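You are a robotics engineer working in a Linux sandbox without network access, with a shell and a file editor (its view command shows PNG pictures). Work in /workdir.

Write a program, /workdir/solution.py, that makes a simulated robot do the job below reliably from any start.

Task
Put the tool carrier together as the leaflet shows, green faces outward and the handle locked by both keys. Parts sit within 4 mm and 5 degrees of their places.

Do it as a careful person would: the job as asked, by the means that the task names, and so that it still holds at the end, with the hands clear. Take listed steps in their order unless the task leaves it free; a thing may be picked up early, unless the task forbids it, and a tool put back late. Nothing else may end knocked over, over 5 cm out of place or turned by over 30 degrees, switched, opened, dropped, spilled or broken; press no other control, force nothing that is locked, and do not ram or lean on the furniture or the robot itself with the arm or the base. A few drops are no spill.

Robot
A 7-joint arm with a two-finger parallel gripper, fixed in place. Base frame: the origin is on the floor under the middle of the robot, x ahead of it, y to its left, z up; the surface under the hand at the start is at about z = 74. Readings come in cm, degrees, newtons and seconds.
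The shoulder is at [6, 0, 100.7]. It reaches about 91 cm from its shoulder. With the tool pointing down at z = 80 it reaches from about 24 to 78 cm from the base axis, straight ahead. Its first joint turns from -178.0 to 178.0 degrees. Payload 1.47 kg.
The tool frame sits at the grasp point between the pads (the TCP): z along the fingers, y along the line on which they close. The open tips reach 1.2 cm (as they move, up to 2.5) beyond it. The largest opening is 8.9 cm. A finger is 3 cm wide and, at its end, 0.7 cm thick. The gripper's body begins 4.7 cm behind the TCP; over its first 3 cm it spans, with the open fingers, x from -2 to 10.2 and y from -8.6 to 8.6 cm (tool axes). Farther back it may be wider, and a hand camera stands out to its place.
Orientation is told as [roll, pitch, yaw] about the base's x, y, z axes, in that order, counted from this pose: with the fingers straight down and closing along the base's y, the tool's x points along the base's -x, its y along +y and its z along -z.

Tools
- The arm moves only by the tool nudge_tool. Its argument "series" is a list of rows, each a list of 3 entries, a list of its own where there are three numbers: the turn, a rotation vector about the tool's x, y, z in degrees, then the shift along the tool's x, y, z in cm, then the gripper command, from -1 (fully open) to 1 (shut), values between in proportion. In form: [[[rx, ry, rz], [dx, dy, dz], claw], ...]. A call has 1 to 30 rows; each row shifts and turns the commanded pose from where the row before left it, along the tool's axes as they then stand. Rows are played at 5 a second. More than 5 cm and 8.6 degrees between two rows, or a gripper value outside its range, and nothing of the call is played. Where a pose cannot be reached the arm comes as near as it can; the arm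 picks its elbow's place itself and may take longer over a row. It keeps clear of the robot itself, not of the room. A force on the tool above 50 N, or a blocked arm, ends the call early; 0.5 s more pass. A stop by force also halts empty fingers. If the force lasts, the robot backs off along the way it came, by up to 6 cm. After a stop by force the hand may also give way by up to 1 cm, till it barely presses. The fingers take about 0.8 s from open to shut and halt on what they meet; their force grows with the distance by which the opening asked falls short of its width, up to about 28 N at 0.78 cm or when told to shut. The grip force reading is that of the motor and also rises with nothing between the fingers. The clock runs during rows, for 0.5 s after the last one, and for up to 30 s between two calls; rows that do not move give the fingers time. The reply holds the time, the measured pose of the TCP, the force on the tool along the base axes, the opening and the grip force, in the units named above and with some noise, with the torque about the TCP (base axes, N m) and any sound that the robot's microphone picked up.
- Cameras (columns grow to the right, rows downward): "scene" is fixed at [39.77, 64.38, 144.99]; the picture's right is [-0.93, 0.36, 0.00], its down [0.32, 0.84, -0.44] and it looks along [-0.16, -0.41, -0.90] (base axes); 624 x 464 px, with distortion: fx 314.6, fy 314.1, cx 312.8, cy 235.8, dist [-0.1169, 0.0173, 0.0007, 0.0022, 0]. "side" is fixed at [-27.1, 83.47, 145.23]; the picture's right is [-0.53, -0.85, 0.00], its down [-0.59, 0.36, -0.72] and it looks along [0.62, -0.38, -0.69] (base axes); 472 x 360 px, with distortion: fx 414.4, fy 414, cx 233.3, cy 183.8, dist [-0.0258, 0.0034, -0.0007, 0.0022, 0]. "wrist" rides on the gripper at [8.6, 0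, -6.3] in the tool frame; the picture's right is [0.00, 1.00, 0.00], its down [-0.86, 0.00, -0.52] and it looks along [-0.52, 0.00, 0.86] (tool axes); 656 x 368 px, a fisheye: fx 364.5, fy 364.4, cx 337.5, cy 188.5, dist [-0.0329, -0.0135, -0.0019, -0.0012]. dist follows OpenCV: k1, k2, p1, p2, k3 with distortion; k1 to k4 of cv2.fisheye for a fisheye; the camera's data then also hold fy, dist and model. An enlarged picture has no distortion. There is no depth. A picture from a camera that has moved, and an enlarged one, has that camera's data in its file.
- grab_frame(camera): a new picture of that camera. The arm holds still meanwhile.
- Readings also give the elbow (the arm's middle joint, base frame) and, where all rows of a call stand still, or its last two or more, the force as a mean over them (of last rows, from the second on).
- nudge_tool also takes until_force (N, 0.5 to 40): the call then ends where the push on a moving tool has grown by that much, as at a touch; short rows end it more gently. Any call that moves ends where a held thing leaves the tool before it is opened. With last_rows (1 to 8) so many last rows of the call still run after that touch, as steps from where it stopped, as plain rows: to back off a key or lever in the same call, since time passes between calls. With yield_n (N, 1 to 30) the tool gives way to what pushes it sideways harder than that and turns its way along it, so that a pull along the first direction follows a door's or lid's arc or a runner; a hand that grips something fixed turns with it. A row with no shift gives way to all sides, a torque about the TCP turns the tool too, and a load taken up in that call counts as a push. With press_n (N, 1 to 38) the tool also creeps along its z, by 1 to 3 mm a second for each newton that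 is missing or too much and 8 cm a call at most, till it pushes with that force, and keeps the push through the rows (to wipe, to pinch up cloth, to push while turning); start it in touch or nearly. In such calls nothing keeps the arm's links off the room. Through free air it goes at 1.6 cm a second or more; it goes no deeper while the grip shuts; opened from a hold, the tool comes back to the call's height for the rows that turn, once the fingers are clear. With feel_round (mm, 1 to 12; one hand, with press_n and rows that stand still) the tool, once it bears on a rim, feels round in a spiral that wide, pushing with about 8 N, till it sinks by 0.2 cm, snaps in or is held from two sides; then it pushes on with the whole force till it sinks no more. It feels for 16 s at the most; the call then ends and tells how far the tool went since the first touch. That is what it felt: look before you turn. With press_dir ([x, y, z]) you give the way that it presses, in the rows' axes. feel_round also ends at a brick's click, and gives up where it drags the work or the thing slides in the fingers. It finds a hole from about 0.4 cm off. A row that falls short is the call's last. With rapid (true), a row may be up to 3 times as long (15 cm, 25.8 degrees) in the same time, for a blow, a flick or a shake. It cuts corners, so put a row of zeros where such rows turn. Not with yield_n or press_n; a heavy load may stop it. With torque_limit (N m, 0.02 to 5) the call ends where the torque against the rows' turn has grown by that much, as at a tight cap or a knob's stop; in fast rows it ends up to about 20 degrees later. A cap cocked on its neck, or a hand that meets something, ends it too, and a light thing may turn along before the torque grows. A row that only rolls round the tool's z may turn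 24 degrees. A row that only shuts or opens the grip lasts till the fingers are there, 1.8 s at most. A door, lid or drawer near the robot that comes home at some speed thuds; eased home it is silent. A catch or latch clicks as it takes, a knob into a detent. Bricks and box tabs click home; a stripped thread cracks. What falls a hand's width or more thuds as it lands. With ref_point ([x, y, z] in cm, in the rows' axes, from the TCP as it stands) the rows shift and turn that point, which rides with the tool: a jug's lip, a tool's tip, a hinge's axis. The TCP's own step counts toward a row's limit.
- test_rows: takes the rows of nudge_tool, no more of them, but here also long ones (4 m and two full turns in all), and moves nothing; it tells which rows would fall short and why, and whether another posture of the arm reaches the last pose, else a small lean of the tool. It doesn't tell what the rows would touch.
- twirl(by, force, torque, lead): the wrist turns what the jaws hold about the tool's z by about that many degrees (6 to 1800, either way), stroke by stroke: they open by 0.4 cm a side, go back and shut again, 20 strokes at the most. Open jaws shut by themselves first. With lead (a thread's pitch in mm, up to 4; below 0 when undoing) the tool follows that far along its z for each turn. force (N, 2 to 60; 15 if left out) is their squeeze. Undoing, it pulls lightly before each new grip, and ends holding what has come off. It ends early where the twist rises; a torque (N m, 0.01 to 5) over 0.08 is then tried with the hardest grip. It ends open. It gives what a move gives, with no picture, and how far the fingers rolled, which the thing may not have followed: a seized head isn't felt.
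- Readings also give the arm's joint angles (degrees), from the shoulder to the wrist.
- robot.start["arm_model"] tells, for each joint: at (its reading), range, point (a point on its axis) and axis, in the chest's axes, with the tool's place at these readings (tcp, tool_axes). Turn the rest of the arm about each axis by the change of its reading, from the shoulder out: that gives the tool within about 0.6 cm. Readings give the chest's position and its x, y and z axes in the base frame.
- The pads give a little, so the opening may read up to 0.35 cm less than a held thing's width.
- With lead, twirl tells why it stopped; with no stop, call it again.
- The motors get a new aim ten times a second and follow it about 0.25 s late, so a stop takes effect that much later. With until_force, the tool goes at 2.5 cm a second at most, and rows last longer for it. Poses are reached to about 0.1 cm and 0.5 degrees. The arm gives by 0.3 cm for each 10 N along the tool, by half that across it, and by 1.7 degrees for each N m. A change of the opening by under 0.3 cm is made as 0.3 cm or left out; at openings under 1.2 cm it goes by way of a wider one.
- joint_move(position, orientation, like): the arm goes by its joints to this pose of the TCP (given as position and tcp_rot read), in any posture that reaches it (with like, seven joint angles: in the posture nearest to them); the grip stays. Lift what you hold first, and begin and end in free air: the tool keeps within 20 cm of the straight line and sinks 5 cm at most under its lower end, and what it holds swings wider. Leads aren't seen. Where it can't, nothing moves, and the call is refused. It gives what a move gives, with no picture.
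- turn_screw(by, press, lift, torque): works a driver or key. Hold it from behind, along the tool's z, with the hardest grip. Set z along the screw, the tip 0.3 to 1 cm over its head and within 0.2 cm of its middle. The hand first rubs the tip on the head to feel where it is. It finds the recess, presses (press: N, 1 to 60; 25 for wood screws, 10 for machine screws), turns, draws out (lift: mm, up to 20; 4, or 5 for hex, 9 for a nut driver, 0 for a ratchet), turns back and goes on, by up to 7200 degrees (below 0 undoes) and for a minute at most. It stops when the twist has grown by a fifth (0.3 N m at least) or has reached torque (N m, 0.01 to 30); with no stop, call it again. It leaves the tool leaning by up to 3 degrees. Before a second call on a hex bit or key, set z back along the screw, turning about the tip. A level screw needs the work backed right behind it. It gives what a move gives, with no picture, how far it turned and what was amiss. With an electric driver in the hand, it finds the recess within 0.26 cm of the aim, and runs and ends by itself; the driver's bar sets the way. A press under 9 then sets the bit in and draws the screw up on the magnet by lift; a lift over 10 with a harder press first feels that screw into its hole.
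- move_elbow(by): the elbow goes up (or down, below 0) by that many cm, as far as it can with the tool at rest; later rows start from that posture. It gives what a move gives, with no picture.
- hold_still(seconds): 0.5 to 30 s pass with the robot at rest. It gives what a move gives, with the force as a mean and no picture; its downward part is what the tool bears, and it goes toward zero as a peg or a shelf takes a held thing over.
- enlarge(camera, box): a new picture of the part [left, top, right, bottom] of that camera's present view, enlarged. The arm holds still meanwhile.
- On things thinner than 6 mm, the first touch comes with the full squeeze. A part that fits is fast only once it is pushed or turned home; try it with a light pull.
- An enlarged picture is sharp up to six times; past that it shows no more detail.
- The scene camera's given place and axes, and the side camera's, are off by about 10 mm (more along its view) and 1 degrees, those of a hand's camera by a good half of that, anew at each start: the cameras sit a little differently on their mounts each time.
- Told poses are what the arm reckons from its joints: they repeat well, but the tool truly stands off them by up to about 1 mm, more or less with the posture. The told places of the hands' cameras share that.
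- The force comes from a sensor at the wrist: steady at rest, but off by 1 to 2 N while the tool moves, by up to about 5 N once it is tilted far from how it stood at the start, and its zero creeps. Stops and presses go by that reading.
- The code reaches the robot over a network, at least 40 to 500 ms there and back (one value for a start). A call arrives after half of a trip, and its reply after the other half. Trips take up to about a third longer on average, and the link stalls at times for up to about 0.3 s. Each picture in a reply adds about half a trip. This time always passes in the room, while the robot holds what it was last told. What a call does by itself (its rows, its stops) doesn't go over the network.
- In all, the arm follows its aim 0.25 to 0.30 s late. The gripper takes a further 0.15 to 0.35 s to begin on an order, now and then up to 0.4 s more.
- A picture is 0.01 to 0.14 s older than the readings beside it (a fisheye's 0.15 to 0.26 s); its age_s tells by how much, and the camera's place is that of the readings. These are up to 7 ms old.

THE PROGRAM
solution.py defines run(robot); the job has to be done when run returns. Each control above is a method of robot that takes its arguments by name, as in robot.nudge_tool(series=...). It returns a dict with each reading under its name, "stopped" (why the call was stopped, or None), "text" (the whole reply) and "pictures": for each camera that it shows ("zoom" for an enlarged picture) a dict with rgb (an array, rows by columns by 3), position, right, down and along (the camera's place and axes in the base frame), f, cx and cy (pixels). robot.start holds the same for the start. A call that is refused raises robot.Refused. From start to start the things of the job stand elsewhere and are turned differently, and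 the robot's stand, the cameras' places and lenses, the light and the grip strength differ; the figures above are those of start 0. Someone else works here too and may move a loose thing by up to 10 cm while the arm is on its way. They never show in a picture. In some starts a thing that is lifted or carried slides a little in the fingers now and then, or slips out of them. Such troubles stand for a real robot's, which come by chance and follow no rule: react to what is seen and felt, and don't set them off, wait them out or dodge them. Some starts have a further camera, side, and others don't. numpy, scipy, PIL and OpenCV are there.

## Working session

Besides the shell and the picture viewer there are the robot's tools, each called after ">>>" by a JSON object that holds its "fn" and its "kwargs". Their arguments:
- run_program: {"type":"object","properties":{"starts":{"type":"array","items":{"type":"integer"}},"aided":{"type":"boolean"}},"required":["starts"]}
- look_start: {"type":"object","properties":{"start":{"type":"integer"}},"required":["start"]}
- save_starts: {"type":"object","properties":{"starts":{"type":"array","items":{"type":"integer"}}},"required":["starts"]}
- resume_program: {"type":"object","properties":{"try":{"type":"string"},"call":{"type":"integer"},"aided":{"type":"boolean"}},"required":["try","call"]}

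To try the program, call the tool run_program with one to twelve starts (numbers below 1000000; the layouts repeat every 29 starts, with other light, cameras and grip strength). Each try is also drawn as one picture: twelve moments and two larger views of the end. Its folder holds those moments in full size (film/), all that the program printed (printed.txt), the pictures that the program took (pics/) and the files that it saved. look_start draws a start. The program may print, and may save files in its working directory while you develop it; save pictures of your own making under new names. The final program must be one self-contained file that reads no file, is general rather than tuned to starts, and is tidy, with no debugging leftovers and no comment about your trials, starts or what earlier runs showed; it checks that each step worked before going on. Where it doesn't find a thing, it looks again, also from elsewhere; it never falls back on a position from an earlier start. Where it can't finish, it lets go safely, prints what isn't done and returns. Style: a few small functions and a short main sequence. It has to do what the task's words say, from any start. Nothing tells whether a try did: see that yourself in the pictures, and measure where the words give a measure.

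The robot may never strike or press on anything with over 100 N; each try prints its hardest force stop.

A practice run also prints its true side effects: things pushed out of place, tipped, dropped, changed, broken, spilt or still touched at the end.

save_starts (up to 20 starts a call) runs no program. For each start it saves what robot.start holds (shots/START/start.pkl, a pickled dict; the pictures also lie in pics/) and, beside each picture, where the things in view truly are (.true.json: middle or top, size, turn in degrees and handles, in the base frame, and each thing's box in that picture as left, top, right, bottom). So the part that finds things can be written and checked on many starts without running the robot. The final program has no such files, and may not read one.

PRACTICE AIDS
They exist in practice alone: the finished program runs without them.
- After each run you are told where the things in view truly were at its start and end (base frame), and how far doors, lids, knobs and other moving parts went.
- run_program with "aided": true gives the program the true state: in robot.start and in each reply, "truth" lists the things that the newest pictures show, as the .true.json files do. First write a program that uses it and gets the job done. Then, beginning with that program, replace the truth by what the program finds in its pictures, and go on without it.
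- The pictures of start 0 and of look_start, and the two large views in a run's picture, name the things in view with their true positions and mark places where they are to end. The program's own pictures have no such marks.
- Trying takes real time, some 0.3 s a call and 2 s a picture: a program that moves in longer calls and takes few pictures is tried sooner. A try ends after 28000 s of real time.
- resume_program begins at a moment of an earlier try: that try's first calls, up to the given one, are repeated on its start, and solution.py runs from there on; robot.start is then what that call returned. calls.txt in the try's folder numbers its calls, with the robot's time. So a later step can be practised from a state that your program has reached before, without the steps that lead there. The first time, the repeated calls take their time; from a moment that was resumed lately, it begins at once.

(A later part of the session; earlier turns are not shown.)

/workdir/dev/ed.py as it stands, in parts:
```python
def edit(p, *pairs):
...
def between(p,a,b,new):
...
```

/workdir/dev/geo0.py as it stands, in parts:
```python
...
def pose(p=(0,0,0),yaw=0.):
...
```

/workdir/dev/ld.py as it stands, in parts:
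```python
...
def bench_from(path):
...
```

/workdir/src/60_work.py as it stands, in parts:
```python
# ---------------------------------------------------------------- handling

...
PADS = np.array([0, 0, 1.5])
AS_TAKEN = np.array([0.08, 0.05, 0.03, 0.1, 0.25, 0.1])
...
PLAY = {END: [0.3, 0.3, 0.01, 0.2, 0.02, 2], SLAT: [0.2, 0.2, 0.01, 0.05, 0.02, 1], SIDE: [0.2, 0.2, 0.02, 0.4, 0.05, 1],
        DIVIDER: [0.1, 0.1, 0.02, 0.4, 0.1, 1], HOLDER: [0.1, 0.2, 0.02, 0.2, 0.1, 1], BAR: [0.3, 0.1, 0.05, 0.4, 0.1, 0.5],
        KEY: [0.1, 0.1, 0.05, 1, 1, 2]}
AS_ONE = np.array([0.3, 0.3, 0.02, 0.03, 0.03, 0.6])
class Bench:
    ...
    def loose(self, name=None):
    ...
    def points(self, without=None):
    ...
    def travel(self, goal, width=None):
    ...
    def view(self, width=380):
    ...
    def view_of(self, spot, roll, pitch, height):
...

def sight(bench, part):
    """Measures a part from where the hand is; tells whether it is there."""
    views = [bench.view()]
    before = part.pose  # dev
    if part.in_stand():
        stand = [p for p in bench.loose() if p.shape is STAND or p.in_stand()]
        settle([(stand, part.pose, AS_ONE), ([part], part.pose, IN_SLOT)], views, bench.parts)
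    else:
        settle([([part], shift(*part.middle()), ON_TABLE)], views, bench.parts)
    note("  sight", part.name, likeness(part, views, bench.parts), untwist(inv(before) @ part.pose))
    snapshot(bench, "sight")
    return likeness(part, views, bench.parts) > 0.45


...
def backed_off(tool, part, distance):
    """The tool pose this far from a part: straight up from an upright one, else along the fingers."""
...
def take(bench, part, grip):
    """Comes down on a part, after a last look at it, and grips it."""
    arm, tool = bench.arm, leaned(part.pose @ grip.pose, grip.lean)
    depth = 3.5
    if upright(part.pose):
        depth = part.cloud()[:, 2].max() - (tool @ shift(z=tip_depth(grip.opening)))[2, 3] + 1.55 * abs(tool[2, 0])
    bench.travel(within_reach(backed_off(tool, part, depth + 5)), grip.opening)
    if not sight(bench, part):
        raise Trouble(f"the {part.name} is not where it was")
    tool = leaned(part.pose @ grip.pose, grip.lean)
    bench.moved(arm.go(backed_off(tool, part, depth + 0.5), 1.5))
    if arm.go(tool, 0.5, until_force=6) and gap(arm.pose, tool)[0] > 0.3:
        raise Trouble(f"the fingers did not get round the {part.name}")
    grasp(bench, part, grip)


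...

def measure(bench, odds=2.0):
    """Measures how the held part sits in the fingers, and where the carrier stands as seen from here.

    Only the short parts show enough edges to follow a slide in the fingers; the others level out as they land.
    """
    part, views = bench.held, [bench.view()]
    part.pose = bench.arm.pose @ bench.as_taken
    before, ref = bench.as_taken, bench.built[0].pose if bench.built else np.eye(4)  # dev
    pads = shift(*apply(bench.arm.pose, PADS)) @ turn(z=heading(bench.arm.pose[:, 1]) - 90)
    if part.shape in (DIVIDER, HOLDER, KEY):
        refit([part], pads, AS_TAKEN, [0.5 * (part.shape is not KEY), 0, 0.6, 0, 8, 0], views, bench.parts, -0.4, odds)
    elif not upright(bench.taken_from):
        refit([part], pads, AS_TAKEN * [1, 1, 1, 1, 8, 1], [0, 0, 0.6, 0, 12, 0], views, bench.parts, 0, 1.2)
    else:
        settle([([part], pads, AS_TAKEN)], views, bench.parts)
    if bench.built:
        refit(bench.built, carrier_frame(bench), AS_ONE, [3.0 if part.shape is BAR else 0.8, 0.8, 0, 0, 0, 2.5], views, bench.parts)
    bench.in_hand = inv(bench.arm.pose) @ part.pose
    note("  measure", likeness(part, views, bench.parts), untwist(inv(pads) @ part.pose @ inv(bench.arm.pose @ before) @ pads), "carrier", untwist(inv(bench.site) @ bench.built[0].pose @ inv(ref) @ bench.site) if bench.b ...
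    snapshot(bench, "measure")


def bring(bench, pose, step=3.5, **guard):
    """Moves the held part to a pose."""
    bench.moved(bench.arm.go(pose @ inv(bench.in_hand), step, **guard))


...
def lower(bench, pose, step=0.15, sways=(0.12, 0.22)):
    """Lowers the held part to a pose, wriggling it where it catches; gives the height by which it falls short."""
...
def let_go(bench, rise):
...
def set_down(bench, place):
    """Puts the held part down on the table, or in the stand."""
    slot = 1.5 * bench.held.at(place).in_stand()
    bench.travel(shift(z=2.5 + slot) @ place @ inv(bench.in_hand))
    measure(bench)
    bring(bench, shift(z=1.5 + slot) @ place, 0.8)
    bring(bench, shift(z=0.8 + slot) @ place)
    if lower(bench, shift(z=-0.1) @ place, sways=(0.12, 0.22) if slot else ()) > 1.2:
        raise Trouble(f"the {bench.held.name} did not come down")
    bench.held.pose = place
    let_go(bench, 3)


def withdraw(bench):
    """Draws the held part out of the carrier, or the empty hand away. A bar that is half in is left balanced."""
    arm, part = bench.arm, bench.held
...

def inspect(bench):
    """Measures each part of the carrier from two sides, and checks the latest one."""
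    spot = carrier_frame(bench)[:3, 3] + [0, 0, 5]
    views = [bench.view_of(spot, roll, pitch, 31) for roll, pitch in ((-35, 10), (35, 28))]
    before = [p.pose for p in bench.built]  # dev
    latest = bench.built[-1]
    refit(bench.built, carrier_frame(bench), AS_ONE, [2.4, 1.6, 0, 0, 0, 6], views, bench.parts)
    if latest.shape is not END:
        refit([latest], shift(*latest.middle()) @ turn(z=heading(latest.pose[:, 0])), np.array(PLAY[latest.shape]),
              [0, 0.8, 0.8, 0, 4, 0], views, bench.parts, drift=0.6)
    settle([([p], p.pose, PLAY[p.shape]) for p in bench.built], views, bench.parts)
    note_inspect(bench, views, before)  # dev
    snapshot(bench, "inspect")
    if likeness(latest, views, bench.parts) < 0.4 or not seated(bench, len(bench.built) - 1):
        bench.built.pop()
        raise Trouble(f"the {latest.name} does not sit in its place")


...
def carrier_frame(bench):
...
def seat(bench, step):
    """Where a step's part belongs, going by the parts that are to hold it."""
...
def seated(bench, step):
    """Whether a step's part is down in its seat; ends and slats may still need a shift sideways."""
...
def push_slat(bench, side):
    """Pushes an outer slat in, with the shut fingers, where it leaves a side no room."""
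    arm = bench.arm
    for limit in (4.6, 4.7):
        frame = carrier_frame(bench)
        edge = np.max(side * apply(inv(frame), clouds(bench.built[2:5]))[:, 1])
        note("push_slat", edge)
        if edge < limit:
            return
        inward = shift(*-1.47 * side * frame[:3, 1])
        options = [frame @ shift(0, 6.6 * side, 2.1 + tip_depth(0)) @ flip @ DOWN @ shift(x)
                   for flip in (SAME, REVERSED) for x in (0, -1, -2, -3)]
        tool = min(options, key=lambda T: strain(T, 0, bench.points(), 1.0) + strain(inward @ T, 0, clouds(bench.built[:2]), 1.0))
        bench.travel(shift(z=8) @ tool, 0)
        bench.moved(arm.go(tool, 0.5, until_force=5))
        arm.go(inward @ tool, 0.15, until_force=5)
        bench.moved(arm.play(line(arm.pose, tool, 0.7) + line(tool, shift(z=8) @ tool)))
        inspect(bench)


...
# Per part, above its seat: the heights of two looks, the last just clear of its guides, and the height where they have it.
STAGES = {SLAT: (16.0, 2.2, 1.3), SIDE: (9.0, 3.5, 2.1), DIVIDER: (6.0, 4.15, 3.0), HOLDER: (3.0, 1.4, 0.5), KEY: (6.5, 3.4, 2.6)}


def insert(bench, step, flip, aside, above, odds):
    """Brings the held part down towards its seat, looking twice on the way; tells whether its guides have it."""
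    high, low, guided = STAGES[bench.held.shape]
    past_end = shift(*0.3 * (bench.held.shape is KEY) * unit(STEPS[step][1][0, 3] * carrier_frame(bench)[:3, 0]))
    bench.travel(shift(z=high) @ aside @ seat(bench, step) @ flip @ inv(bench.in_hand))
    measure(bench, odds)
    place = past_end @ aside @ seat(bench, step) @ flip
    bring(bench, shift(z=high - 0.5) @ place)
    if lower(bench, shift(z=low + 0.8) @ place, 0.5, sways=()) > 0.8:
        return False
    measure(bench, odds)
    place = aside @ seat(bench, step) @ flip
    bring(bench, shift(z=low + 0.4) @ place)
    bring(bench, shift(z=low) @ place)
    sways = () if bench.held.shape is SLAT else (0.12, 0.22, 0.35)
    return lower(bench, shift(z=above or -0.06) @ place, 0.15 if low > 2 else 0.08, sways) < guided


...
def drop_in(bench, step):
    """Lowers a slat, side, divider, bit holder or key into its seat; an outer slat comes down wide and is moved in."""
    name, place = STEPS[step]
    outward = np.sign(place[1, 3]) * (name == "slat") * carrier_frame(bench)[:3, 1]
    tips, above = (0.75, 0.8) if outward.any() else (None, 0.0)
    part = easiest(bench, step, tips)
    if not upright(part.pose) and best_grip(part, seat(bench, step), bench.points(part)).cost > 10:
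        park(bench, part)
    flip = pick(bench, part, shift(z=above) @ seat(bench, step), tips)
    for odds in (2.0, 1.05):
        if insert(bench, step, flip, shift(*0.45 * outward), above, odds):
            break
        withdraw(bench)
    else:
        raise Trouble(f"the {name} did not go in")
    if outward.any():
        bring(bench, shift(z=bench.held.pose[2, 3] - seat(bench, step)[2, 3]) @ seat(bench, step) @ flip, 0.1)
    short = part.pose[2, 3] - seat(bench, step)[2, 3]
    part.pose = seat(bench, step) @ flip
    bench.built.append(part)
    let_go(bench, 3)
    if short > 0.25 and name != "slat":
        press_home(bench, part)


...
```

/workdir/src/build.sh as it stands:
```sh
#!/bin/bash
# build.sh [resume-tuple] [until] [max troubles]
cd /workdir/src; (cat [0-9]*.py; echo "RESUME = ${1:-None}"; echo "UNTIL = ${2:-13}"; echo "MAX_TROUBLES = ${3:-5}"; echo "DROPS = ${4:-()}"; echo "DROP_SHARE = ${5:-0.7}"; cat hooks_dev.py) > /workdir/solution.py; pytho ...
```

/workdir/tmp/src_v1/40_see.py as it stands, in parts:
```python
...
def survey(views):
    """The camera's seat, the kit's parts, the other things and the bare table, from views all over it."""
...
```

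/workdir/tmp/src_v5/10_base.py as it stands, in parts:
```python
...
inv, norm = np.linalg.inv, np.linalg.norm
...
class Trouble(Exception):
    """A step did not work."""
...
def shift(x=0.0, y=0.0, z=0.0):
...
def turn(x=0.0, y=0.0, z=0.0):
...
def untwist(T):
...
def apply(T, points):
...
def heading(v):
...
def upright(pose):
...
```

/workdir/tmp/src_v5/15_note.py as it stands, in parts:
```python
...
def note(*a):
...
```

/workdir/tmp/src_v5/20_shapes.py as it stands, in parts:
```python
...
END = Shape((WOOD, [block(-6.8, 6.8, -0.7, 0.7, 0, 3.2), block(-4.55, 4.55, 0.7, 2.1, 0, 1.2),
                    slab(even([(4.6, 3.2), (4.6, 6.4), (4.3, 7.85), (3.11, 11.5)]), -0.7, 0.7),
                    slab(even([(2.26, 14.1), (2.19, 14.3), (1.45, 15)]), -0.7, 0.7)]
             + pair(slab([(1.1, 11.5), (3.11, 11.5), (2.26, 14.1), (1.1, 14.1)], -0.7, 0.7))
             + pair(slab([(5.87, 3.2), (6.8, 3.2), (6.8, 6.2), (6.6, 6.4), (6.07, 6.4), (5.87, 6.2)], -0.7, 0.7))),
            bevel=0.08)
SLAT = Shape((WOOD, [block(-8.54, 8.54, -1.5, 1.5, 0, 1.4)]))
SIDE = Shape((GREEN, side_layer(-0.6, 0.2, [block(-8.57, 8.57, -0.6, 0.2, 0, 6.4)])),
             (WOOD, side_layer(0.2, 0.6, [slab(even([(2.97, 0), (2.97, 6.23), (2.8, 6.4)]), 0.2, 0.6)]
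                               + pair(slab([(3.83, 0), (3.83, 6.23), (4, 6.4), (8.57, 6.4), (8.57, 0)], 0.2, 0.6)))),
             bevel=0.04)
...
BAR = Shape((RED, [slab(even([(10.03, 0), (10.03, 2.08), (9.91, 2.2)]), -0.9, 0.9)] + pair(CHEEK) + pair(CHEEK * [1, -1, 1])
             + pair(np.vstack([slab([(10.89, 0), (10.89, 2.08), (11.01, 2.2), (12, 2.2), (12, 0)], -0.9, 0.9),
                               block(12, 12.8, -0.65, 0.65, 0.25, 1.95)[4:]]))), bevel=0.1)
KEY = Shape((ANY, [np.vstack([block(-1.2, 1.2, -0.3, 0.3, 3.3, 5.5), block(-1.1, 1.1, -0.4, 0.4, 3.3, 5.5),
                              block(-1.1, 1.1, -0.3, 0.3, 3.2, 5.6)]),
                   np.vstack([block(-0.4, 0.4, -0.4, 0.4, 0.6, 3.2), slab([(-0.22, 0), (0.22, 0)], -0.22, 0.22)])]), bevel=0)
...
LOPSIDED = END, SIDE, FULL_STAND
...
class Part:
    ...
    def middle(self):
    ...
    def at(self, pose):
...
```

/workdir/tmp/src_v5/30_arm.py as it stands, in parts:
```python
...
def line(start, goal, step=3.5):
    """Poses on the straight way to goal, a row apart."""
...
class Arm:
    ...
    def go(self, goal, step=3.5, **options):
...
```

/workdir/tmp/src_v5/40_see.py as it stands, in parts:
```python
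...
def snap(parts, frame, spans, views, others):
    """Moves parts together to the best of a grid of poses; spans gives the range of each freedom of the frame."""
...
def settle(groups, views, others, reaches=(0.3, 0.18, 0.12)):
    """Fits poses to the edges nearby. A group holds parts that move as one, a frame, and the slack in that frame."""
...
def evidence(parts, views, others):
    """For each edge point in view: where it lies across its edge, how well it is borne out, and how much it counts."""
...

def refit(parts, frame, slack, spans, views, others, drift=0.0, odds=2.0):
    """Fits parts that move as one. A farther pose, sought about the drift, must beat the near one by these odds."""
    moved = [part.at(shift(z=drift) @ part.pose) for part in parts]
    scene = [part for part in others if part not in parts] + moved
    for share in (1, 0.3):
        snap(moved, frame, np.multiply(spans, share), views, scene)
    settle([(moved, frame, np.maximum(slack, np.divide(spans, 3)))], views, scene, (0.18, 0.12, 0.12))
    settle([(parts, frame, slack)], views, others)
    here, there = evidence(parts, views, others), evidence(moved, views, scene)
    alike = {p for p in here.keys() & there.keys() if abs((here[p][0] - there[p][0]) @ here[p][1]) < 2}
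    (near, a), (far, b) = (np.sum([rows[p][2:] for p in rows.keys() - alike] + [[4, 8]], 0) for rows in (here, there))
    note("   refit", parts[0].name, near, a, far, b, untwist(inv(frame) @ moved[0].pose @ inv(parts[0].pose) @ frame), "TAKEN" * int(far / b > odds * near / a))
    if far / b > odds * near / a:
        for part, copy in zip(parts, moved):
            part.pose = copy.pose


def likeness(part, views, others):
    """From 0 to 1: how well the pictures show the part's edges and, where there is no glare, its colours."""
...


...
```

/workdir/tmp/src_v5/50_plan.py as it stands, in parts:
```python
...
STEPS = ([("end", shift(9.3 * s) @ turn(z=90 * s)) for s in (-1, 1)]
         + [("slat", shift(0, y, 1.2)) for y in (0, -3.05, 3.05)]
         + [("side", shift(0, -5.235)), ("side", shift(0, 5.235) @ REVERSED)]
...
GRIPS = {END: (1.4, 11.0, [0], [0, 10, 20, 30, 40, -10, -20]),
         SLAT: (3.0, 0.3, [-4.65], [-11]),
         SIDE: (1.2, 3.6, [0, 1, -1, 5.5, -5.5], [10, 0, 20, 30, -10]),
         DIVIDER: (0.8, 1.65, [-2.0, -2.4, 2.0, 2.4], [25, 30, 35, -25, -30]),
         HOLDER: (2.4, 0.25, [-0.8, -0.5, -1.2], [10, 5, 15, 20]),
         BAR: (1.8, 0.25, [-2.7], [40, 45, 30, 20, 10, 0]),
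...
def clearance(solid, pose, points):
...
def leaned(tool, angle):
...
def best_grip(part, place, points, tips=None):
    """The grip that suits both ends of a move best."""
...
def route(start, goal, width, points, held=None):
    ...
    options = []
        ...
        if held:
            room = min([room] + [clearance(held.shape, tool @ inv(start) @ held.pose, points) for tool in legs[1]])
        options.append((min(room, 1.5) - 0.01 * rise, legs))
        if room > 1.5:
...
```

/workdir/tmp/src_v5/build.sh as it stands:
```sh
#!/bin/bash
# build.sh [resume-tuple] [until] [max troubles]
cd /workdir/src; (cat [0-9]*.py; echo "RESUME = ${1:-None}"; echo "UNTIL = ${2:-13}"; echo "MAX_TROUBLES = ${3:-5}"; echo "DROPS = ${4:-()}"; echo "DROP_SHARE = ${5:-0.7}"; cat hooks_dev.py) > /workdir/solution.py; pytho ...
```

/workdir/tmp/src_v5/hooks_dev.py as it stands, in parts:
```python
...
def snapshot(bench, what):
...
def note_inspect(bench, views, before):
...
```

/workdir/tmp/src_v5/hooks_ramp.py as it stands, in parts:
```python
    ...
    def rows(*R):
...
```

```bash
cd /workdir; PYTHONPATH=dev python3 - <<'E'
from ed import *
between('40_see.py','def refit(','def likeness(','''def refit(parts, frame, slack, spans, views, others, drift=0.0, margin=15):
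    """Fits parts that move as one. A farther pose, sought about the drift, must beat the near one by so many edge points."""
    moved = [part.at(shift(z=drift) @ part.pose) for part in parts]
    scene = [part for part in others if part not in parts] + moved
    for share in (1, 0.3):
        snap(moved, frame, np.multiply(spans, share), views, scene)
    settle([(moved, frame, np.maximum(slack, np.divide(spans, 3)))], views, scene, (0.18, 0.12, 0.12))
    settle([(parts, frame, slack)], views, others)
    here, there = evidence(parts, views, others), evidence(moved, views, scene)
    alike = {p for p in here.keys() & there.keys() if abs((here[p][0] - there[p][0]) @ here[p][1]) < 2}
    (near, a), (far, b) = (np.sum([rows[p][2:] for p in rows.keys() - alike] + [[4, 8]], 0) for rows in (here, there))
    note("   refit", parts[0].name, near, a, far, b, untwist(inv(frame) @ moved[0].pose @ inv(parts[0].pose) @ frame), "TAKEN" * int((far / b - near / a) * min(a, b) > margin))
    if (far / b - near / a) * min(a, b) > margin:
        for part, copy in zip(parts, moved):
            part.pose = copy.pose


''')
edit('50_plan.py',('for y in (0, -3.05, 3.05)','for y in (0, -3.0, 3.0)'),('SIDE: (1.2, 3.6,','SIDE: (1.2, 2.9,'),
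 ('''            room = min([room] + [clearance(held.shape, tool @ inv(start) @ held.pose, points) for tool in legs[1]])
''','''            hanging = inv(start) @ shift(z=-2) @ held.pose
            room = min([room] + [clearance(held.shape, tool @ hanging, points) for tool in legs[1]])
'''))
edit('60_work.py',
('''    if not sight(bench, part):
        raise Trouble(f"the {part.name} is not where it was")
    tool = leaned(part.pose @ grip.pose, grip.lean)
    bench.moved(arm.go(backed_off(tool, part, depth + 0.5), 1.5))
''','''    sight(bench, part)
    tool = leaned(part.pose @ grip.pose, grip.lean)
    bench.moved(arm.go(backed_off(tool, part, depth + 0.5), 1.5))
    check_there(bench, part, [bench.view()])
'''),
('''"""Comes down on a part, after a last look at it, and grips it."""''','''"""Comes down on a part, looking at it twice on the way, and grips it."""'''),
('''def sight(bench, part):
    """Measures a part from where the hand is; tells whether it is there."""
''','''def check_there(bench, part, views):
    note("  there", part.name, likeness(part, views, bench.parts))
    snapshot(bench, "sight")
    if likeness(part, views, bench.parts) < 0.45:
        raise Trouble(f"the {part.name} is not where it was")


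def sight(bench, part):
    """Measures a part from where the hand is."""
'''),
('''    note("  sight", part.name, likeness(part, views, bench.parts), untwist(inv(before) @ part.pose))
    snapshot(bench, "sight")
    return likeness(part, views, bench.parts) > 0.45
''','''    note("  sight", part.name, untwist(inv(before) @ part.pose))
    check_there(bench, part, views)
'''),
('''    bench.travel(shift(z=2.5 + slot) @ place @ inv(bench.in_hand))
    measure(bench)
    bring(bench, shift(z=1.5 + slot) @ place, 0.8)
    bring(bench, shift(z=0.8 + slot) @ place)
''','''    bench.travel(shift(z=4.5) @ place @ inv(bench.in_hand))
    measure(bench)
    bring(bench, shift(z=1.5 + slot) @ place, 0.5, until_force=8)
    bring(bench, shift(z=0.8 + slot) @ place)
'''),
('for odds in (2.0, 1.05):','for margin in (15, 2):'),('above, odds)','above, margin)'),('measure(bench, odds)','measure(bench, margin)'),
('''    bring(bench, shift(z=low + 0.4) @ place)
    bring(bench, shift(z=low) @ place)
    sways = () if bench.held.shape is SLAT else (0.12, 0.22, 0.35)
''','''    entering = place @ FOOT_OUT if bench.held.shape is SIDE else place
    bring(bench, shift(z=low + 0.4) @ entering)
    bring(bench, shift(z=low) @ entering)
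    sways = () if bench.held.shape is SLAT else (0.12, 0.22, 0.35)
    if bench.held.shape is SIDE and lower(bench, shift(z=guided) @ entering, 0.15, sways) > 0.3:
        return False
'''),
('''KEY: (6.5, 3.4, 2.6)}
''','''KEY: (6.5, 3.4, 2.6)}
# A side enters with its foot swung out, so that it passes the slats and then pushes them in.
FOOT_OUT = shift(z=3.6) @ turn(x=-3) @ shift(z=-3.6)
'''),
('''line(tool, shift(z=8) @ tool)))
        inspect(bench)''','''line(tool, shift(z=8) @ tool)))
        survey(bench)'''),
('''        let_go(bench, 3)
        inspect(bench)
''','''        let_go(bench, 3)
        for slat in bench.built[2:]:
            slat.pose = shift(*-(inv(carrier_frame(bench)) @ slat.pose)[0, 3] * carrier_frame(bench)[:3, 0]) @ slat.pose
        survey(bench)
'''))
between('60_work.py','def measure(','def bring(','''def measure(bench, margin=15):
    """Measures how the held part sits in the fingers, and where the carrier stands as seen from here.

    A slat or the bar shows too few edges to follow a slide in the fingers; these level out as they land.
    """
    part, views = bench.held, [bench.view()]
    part.pose = bench.arm.pose @ bench.as_taken
    before, ref = bench.as_taken, bench.built[0].pose if bench.built else np.eye(4)  # dev
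    pads = shift(*apply(bench.arm.pose, PADS)) @ turn(z=heading(bench.arm.pose[:, 1]) - 90)
    slack = AS_TAKEN * [1, 1, 1, 1, 1 if upright(bench.taken_from) else 8, 1]
    if part.shape in (SLAT, BAR):
        settle([([part], pads, slack)], views, bench.parts)
    else:
        slide = 1.5 if part.shape in LOPSIDED else 0.6
        refit([part], pads, slack, [0.5 * (part.shape is not KEY), 0, slide, 0, 8, 0], views, bench.parts, 0.2 - slide, margin)
    if bench.built:
        refit(bench.built, carrier_frame(bench), AS_ONE, [3.0 if part.shape is BAR else 0.8, 0.8, 0, 0, 0, 2.5], views, bench.parts)
    bench.in_hand = inv(bench.arm.pose) @ part.pose
    note("  measure", likeness(part, views, bench.parts), untwist(inv(pads) @ part.pose @ inv(bench.arm.pose @ before) @ pads), "carrier", untwist(inv(bench.site) @ bench.built[0].pose @ inv(ref) @ bench.site) if bench.built else "")
    snapshot(bench, "measure")


''')
between('60_work.py','def inspect(','# ------','''def survey(bench, angles=((-35, 10), (35, 28))):
    """Measures each part of the carrier from these rolls and pitches of the hand; gives the views."""
    spot = carrier_frame(bench)[:3, 3] + [0, 0, 5]
    views = [bench.view_of(spot, roll, pitch, 31) for roll, pitch in angles]
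    before = [p.pose for p in bench.built]  # dev
    refit(bench.built, carrier_frame(bench), AS_ONE, [2.4, 1.6, 0, 0, 0, 6], views, bench.parts)
    settle([([p], p.pose, PLAY[p.shape]) for p in bench.built], views, bench.parts)
    note_inspect(bench, views, before)  # dev
    snapshot(bench, "inspect")
    return views


def sits_right(bench, views):
    """Whether the views show the latest part down in its seat."""
    part = bench.built[-1]
    if part.shape is not END:
        refit([part], shift(*part.middle()) @ turn(z=heading(part.pose[:, 0])), np.array(PLAY[part.shape]),
              [0, 0.8, 0.8, 0, 4, 0], views, bench.parts, drift=0.6)
    return likeness(part, views, bench.parts) > 0.4 and seated(bench, len(bench.built) - 1)


def inspect(bench):
    """Checks the latest part; if that seems amiss, it looks again from elsewhere."""
    latest, expected = bench.built[-1], inv(bench.built[0].pose) @ bench.built[-1].pose
    views = survey(bench)
    if not sits_right(bench, views):
        latest.pose = bench.built[0].pose @ expected
        if not sits_right(bench, views + survey(bench, ((-75, 20), (0, 15), (75, 20)))):
            bench.built.pop()
            raise Trouble(f"the {latest.name} does not sit in its place")


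''')
E
src/build.sh; cd dev; cat > t_plan.py <<'E'
from ld import *
import glob
for f in sorted(glob.glob('../runs/039*/state5.pkl')+glob.glob('../runs/02[789]*/state5.pkl')):
    b,d=bench_from(f); out=[]
    for low in (3.6,2.9):
        GRIPS[SIDE]=(1.2,low)+GRIPS[SIDE][2:]
        out.append([round(min(best_grip(p,seat(b,s),b.points(p)).cost for p in b.loose('side')),2) for s in (5,6)])
    print(f[8:19],np.array(out).ravel())
E
python3 t_plan.py
```

```text
027_start1/ [0.13 0.   0.78 0.55]
027_start10 [0.35 0.35 1.1  1.1 ]
027_start11 [0.06 0.06 0.64 0.67]
027_start4/ [0.23 0.23 0.97 1.01]
027_start6/ [0.02 0.02 0.59 0.57]
027_start7/ [0.11 0.11 0.59 0.56]
027_start8/ [0.06 0.06 0.82 0.93]
028_start1/ [0.11 0.11 0.73 0.7 ]
028_start10 [0.35 0.35 1.11 1.11]
028_start11 [0.06 0.06 0.93 0.69]
028_start4/ [0.24 0.24 0.93 0.94]
028_start8/ [0.06 0.06 0.94 0.93]
029_start10 [0.35 0.35 1.1  1.09]
029_start11 [0.06 0.06 0.65 0.68]
029_start12 [0.11 0.11 0.6  0.62]
029_start14 [0.25 0.22 1.16 1.09]
029_start8/ [0.06 0.06 0.91 0.87]
039_start15 [0.   0.   0.5  0.55]
039_start16 [0.   0.   0.53 0.57]
039_start17 [0.15 0.14 0.74 0.79]
039_start19 [0.   0.   0.56 0.54]
039_start20 [0.   0.   0.53 0.54]
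```

```bash
cd /workdir; wc -l src/*; cat src/build.sh; cat src/10_base.py src/20_shapes.py
```

```text
   90 src/10_base.py
    8 src/15_note.py
  177 src/20_shapes.py
  114 src/30_arm.py
  450 src/40_see.py
  252 src/50_plan.py
  590 src/60_work.py
    6 src/NOTES.md
    3 src/build.sh
   26 src/hooks_bar.py
   89 src/hooks_dev.py
   18 src/hooks_elbow.py
   17 src/hooks_hand.py
   21 src/hooks_ramp.py
   17 src/hooks_survey.py
 1878 total
#!/bin/bash
# build.sh [resume-tuple] [until] [max troubles]
cd /workdir/src; (cat [0-9]*.py; echo "RESUME = ${1:-None}"; echo "UNTIL = ${2:-13}"; echo "MAX_TROUBLES = ${3:-5}"; echo "DROPS = ${4:-()}"; echo "DROP_SHARE = ${5:-0.7}"; cat hooks_dev.py) > /workdir/solution.py; python3 -m py_compile /workdir/solution.py
"""Puts the wooden tool carrier together in the order of its leaflet.

Lengths are in cm, angles in degrees, and a pose is a 4 x 4 matrix in the base frame.
"""
from collections import namedtuple
from contextlib import suppress
from functools import lru_cache
from itertools import combinations, permutations, product

import cv2
import numpy as np
from scipy import fft, ndimage
from scipy.optimize import least_squares
from scipy.spatial import ConvexHull, cKDTree
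from scipy.spatial.transform import Rotation

inv, norm = np.linalg.inv, np.linalg.norm

TABLE = 74.0
SHOULDER = np.array([6.0, 0.0, 100.7])
FULL_OPEN = 8.88
DOWN = np.diag([-1.0, 1.0, -1.0, 1.0])
CAMERA = np.array([[0, -0.8561, -0.5168, 8.635], [1, 0, 0, 0], [0, -0.5168, 0.8561, -6.32], [0, 0, 0, 1]])


class Trouble(Exception):
    """A step did not work."""


# ---------------------------------------------------------------- poses

def shift(x=0.0, y=0.0, z=0.0):
    T = np.eye(4)
    T[:3, 3] = x, y, z
    return T


def turn(x=0.0, y=0.0, z=0.0):
    T = np.eye(4)
    T[:3, :3] = Rotation.from_rotvec([x, y, z], degrees=True).as_matrix()
    return T


SAME, REVERSED = turn(), turn(z=180)


def twist(v):
    return shift(*v[:3]) @ turn(*v[3:])


def untwist(T):
    return np.r_[T[:3, 3], Rotation.from_matrix(T[:3, :3]).as_rotvec(degrees=True)]


def apply(T, points):
    return points @ T[:3, :3].T + T[:3, 3]


def unit(v):
    return v / (norm(v, axis=-1, keepdims=True) + 1e-12)


def wrap(angle):
    return (angle + 180) % 360 - 180


def heading(v):
    return np.degrees(np.arctan2(v[1], v[0]))


def gap(A, B):
    """Distance and angle between two poses."""
    v = untwist(inv(A) @ B)
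    return norm(v[:3]), norm(v[3:])


def upward(pose):
    """The axis of a part that points up."""
    k = np.argmax(abs(pose[2, :3]))
    return np.sign(pose[2, k]) * np.eye(3)[k]


def upright(pose):
    return upward(pose)[2] > 0


def around(bearing, radius, z):
    return shift(*SHOULDER[:2], z) @ turn(z=bearing) @ shift(radius)


# ---------------------------------------------------------------- shapes

WOOD, GREEN, RED, ANY = range(4)


def slab(profile, y0, y1):
    """Corners of a convex (x, z) profile drawn out along y."""
    return np.array([(x, y, z) for x, z in profile for y in (y0, y1)], float)


def block(x0, x1, y0, y1, z0, z1):
    return slab(product((x0, x1), (z0, z1)), y0, y1)


def pair(corners):
    return [corners, corners * [-1, 1, 1]]


def even(half):
    return half + [(-x, z) for x, z in half]


class Solid:
    """A body of convex pieces, each with a colour."""

    def __init__(self, *groups):
        self.pieces = [p for _, pieces in groups for p in pieces]
        self.colours = [colour for colour, pieces in groups for _ in pieces]
        self.planes = [np.unique(ConvexHull(p).equations.round(6) + 0.0, axis=0) for p in self.pieces]
        self.corners = np.vstack(self.pieces)
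        self.size = np.ptp(self.corners, axis=0)
        self.middle = (self.corners.min(0) + self.corners.max(0)) / 2
        self.firsts = np.cumsum([0] + [len(p) for p in self.planes[:-1]])
        self.all_planes = np.vstack(self.planes)

    def distances(self, points):
        """How far each point lies outside each piece."""
        return np.maximum.reduceat(points @ self.all_planes[:, :3].T + self.all_planes[:, 3], self.firsts, axis=1)

    def hides(self, points, eye):
        """Which points the body hides from the eye."""
        height = points @ self.all_planes[:, :3].T + self.all_planes[:, 3] + 0.02
        slope = (eye - points) @ self.all_planes[:, :3].T + 1e-12
        enter = np.maximum.reduceat(np.where(slope < 0, -height / slope, 0), self.firsts, axis=1)
        leave = np.minimum.reduceat(np.where(slope > 0, -height / slope, 1), self.firsts, axis=1)
        return (np.maximum(enter, 0) < np.minimum(leave, 1)).any(1)


class Shape(Solid):
    """A solid with points along its edges (to see it by) and on its skin (to keep clear of it)."""

    def __init__(self, *groups, bevel=0.06):
        super().__init__(*groups)
        self.bevel = bevel
        self.edges = np.vstack([self.edge_points(k) for k in range(len(self.pieces))])
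        skins = [self.skin_points(k) for k in range(len(self.pieces))]
        self.skin = np.vstack(skins)
        self.skin_colours = np.repeat(self.colours, [len(s) for s in skins])
        self.cloud = np.vstack([self.corners, self.edges[::10, 0], self.skin[:, 0]])

    def edge_points(self, k):
        """Rows of point, direction and the two face normals; seams within one colour are left out."""
        corners, planes, rows = self.pieces[k], self.planes[k], []
        on = abs(corners @ planes[:, :3].T + planes[:, 3]) < 1e-3
        for i, j in combinations(range(len(planes)), 2):
            ends = corners[on[:, i] & on[:, j]]
            if len(ends) == 2 and norm(ends[1] - ends[0]) > 0.38:
                length, way = norm(ends[1] - ends[0]), unit(ends[1] - ends[0])
                for s in np.linspace(0.12, length - 0.12, int(7 + 12 * length ** 0.75)):
                    rows.append([ends[0] + s * way, way, planes[i, :3], planes[j, :3]])
        rows = np.array(rows)
        real = np.ones(len(rows), bool)
        for a, b in ((rows[:, 2], rows[:, 3]), (rows[:, 3], rows[:, 2])):
            beyond = rows[:, 0] + 0.04 * unit(b - a * (a * b).sum(1, keepdims=True)) - 0.02 * a
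            real &= self.distances(beyond)[:, np.equal(self.colours, self.colours[k])].min(1) > 0
        return rows[real]

    def skin_points(self, k):
        """Rows of point and normal."""
        corners, rows = self.pieces[k], []
        spans = zip(corners.min(0), corners.max(0))
        grid = np.array(list(product(*[np.linspace(a + 0.2, b - 0.2, int(1.5 + b - a)) for a, b in spans])))
        for plane in self.planes[k]:
            points = grid - (grid @ plane[:3] + plane[3])[:, None] * plane[:3]
            points = points[np.unique(np.round(points / 0.8), axis=0, return_index=True)[1]]
            bare = self.distances(points + 0.05 * plane[:3]).min(1) > 0
            rows += [[p, plane[:3]] for p in points[bare & (self.distances(points)[:, k] < 1e-3)]]
        return np.array(rows).reshape(-1, 2, 3)


def side_layer(y0, y1, middle):
    return (middle + pair(block(8.57, 10.03, y0, y1, 3.2, 6.4))
            + pair(slab([(10.03, 0), (11.4, 0), (11.4, 6), (11, 6.4), (10.03, 6.4)], y0, y1)))


# Every part stands on z = 0, is longest along x and is gripped across y.
END = Shape((WOOD, [block(-6.8, 6.8, -0.7, 0.7, 0, 3.2), block(-4.55, 4.55, 0.7, 2.1, 0, 1.2),
                    slab(even([(4.6, 3.2), (4.6, 6.4), (4.3, 7.85), (3.11, 11.5)]), -0.7, 0.7),
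                    slab(even([(2.26, 14.1), (2.19, 14.3), (1.45, 15)]), -0.7, 0.7)]
             + pair(slab([(1.1, 11.5), (3.11, 11.5), (2.26, 14.1), (1.1, 14.1)], -0.7, 0.7))
             + pair(slab([(5.87, 3.2), (6.8, 3.2), (6.8, 6.2), (6.6, 6.4), (6.07, 6.4), (5.87, 6.2)], -0.7, 0.7))),
            bevel=0.08)
SLAT = Shape((WOOD, [block(-8.54, 8.54, -1.5, 1.5, 0, 1.4)]))
SIDE = Shape((GREEN, side_layer(-0.6, 0.2, [block(-8.57, 8.57, -0.6, 0.2, 0, 6.4)])),
             (WOOD, side_layer(0.2, 0.6, [slab(even([(2.97, 0), (2.97, 6.23), (2.8, 6.4)]), 0.2, 0.6)]
                               + pair(slab([(3.83, 0), (3.83, 6.23), (4, 6.4), (8.57, 6.4), (8.57, 0)], 0.2, 0.6)))),
             bevel=0.04)
DIVIDER = Shape((WOOD, [block(-5, 5, -0.4, 0.4, 0, 3.2)]
                 + pair(slab([(1.24, 3.2), (1.24, 3.65), (1.39, 3.8), (5, 3.8), (5, 3.2)], -0.4, 0.4))), bevel=0.04)
HOLDER = Shape((RED, [block(-5, 5, -1.2, 1.2, 0.6, 1.6), block(-2.95, 2.95, -1.2, 1.2, 0, 0.6)]
                + pair(block(3.86, 5, -1.2, 1.2, 0, 0.6))), bevel=0.04)
CHEEK = slab([(0.43, 0), (0.43, 2.08), (0.55, 2.2), (0.9, 2.2), (0.9, 0)], 9.8, 11.1)[:, [1, 0, 2]]
BAR = Shape((RED, [slab(even([(10.03, 0), (10.03, 2.08), (9.91, 2.2)]), -0.9, 0.9)] + pair(CHEEK) + pair(CHEEK * [1, -1, 1])
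             + pair(np.vstack([slab([(10.89, 0), (10.89, 2.08), (11.01, 2.2), (12, 2.2), (12, 0)], -0.9, 0.9),
                               block(12, 12.8, -0.65, 0.65, 0.25, 1.95)[4:]]))), bevel=0.1)
KEY = Shape((ANY, [np.vstack([block(-1.2, 1.2, -0.3, 0.3, 3.3, 5.5), block(-1.1, 1.1, -0.4, 0.4, 3.3, 5.5),
                              block(-1.1, 1.1, -0.3, 0.3, 3.2, 5.6)]),
                   np.vstack([block(-0.4, 0.4, -0.4, 0.4, 0.6, 3.2), slab([(-0.22, 0), (0.22, 0)], -0.22, 0.22)])]), bevel=0)
STAND = Shape((WOOD, [block(-8.4, 8.4, -3.8, 3.8, 0, 1.9)]), bevel=0.04)
IN_STAND = [(shape, shift(x, y, 0.5)) for shape, x in ((DIVIDER, -2.4), (KEY, 6.4)) for y in (-2.4, 2.4)]
FULL_STAND = Shape((WOOD, STAND.pieces), *[(s.colours[0], [apply(T, p) for p in s.pieces]) for s, T in IN_STAND])
LOPSIDED = END, SIDE, FULL_STAND
KIT = {SIDE: 2, END: 2, STAND: 1, SLAT: 3, BAR: 1, HOLDER: 1, DIVIDER: 2, KEY: 2}
NAMES = {END: "end", SLAT: "slat", SIDE: "side", DIVIDER: "divider", HOLDER: "bit holder", BAR: "handle bar", KEY: "key",
         STAND: "stand", FULL_STAND: "stand"}

# The other ways in which each part can lie on the table, apart from upside down.
TIPPED, ON_END = turn(x=90), [turn(y=90), turn(y=-90)]
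FALLEN = {END: [TIPPED, turn(x=-95.8)], SIDE: [TIPPED, turn(x=-90)], SLAT: [TIPPED], DIVIDER: [TIPPED], HOLDER: [TIPPED],
          BAR: [TIPPED], KEY: [TIPPED]}


def resting(shape, rotation):
    """The pose in which the shape, turned like this, lies about the origin on z = 0."""
    return shift(*-apply(rotation, shape.middle)[:2], -apply(rotation, shape.corners)[:, 2].min()) @ rotation


def tip_depth(width):
    """How far the finger tips stand out beyond the TCP."""
    return np.sqrt(5.5 ** 2 - (width / 2 - 0.83) ** 2) - 2.97


@lru_cache(None)
def gripper(width):
    """The hand in the tool's axes: fingers, knuckles, body, wrist and camera."""
    y, z = width / 2, tip_depth(width)
    knuckle = y + 5.25 - 0.13 * width
    finger = [block(-1.55, 1.55, y, y + 0.7, z - 1.2, z), block(-1.55, 1.55, y, y + 1.5, z - 4.4, z - 0.85),
              np.vstack([block(-1.55, 1.55, y + 0.3, y + 1.7, z - 6, z - 4), block(-1.55, 1.55, y, y + 3.2, -6, z - 5.9)]),
              block(-0.65, 0.65, y + 2, knuckle, -7.5, z - 6.2 - 0.12 * width)]
    body = [np.vstack([block(-2.5, 2.5, -5.1, 5.1, -6, -4.7), block(-3.75, 3.75, -4.6, 4.6, -15, -14)]),
            block(-3.8, 3.8, -5.2, 5.2, -30, -15), block(-5.6, -3, -1.6, 1.6, -12, -8.3),
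            slab([(7.2, -7.7), (8.5, -9.8), (10.75, -8.55), (9.5, -6.5)], -1.25, 1.25),
            slab([(3, -12.7), (3, -11.4), (8, -8.6), (8, -9.5)], -0.5, 0.5)]
    return Solid((ANY, finger + [p * [1, -1, 1] for p in finger] + body))


class Part:
    def __init__(self, name, shape, pose):
        self.name, self.shape, self.pose = name, shape, pose

    def cloud(self):
        return apply(self.pose, self.shape.cloud)

    def middle(self):
        return apply(self.pose, self.shape.middle)

    def point(self, x=0.0, y=0.0, z=0.0):
        return apply(self.pose, np.array([x, y, z]))

    def in_stand(self):
        return self.shape in (DIVIDER, KEY) and upright(self.pose) and abs(self.pose[2, 3] - TABLE - 0.5) < 0.3

    def at(self, pose):
        return Part(self.name, self.shape, pose)
```

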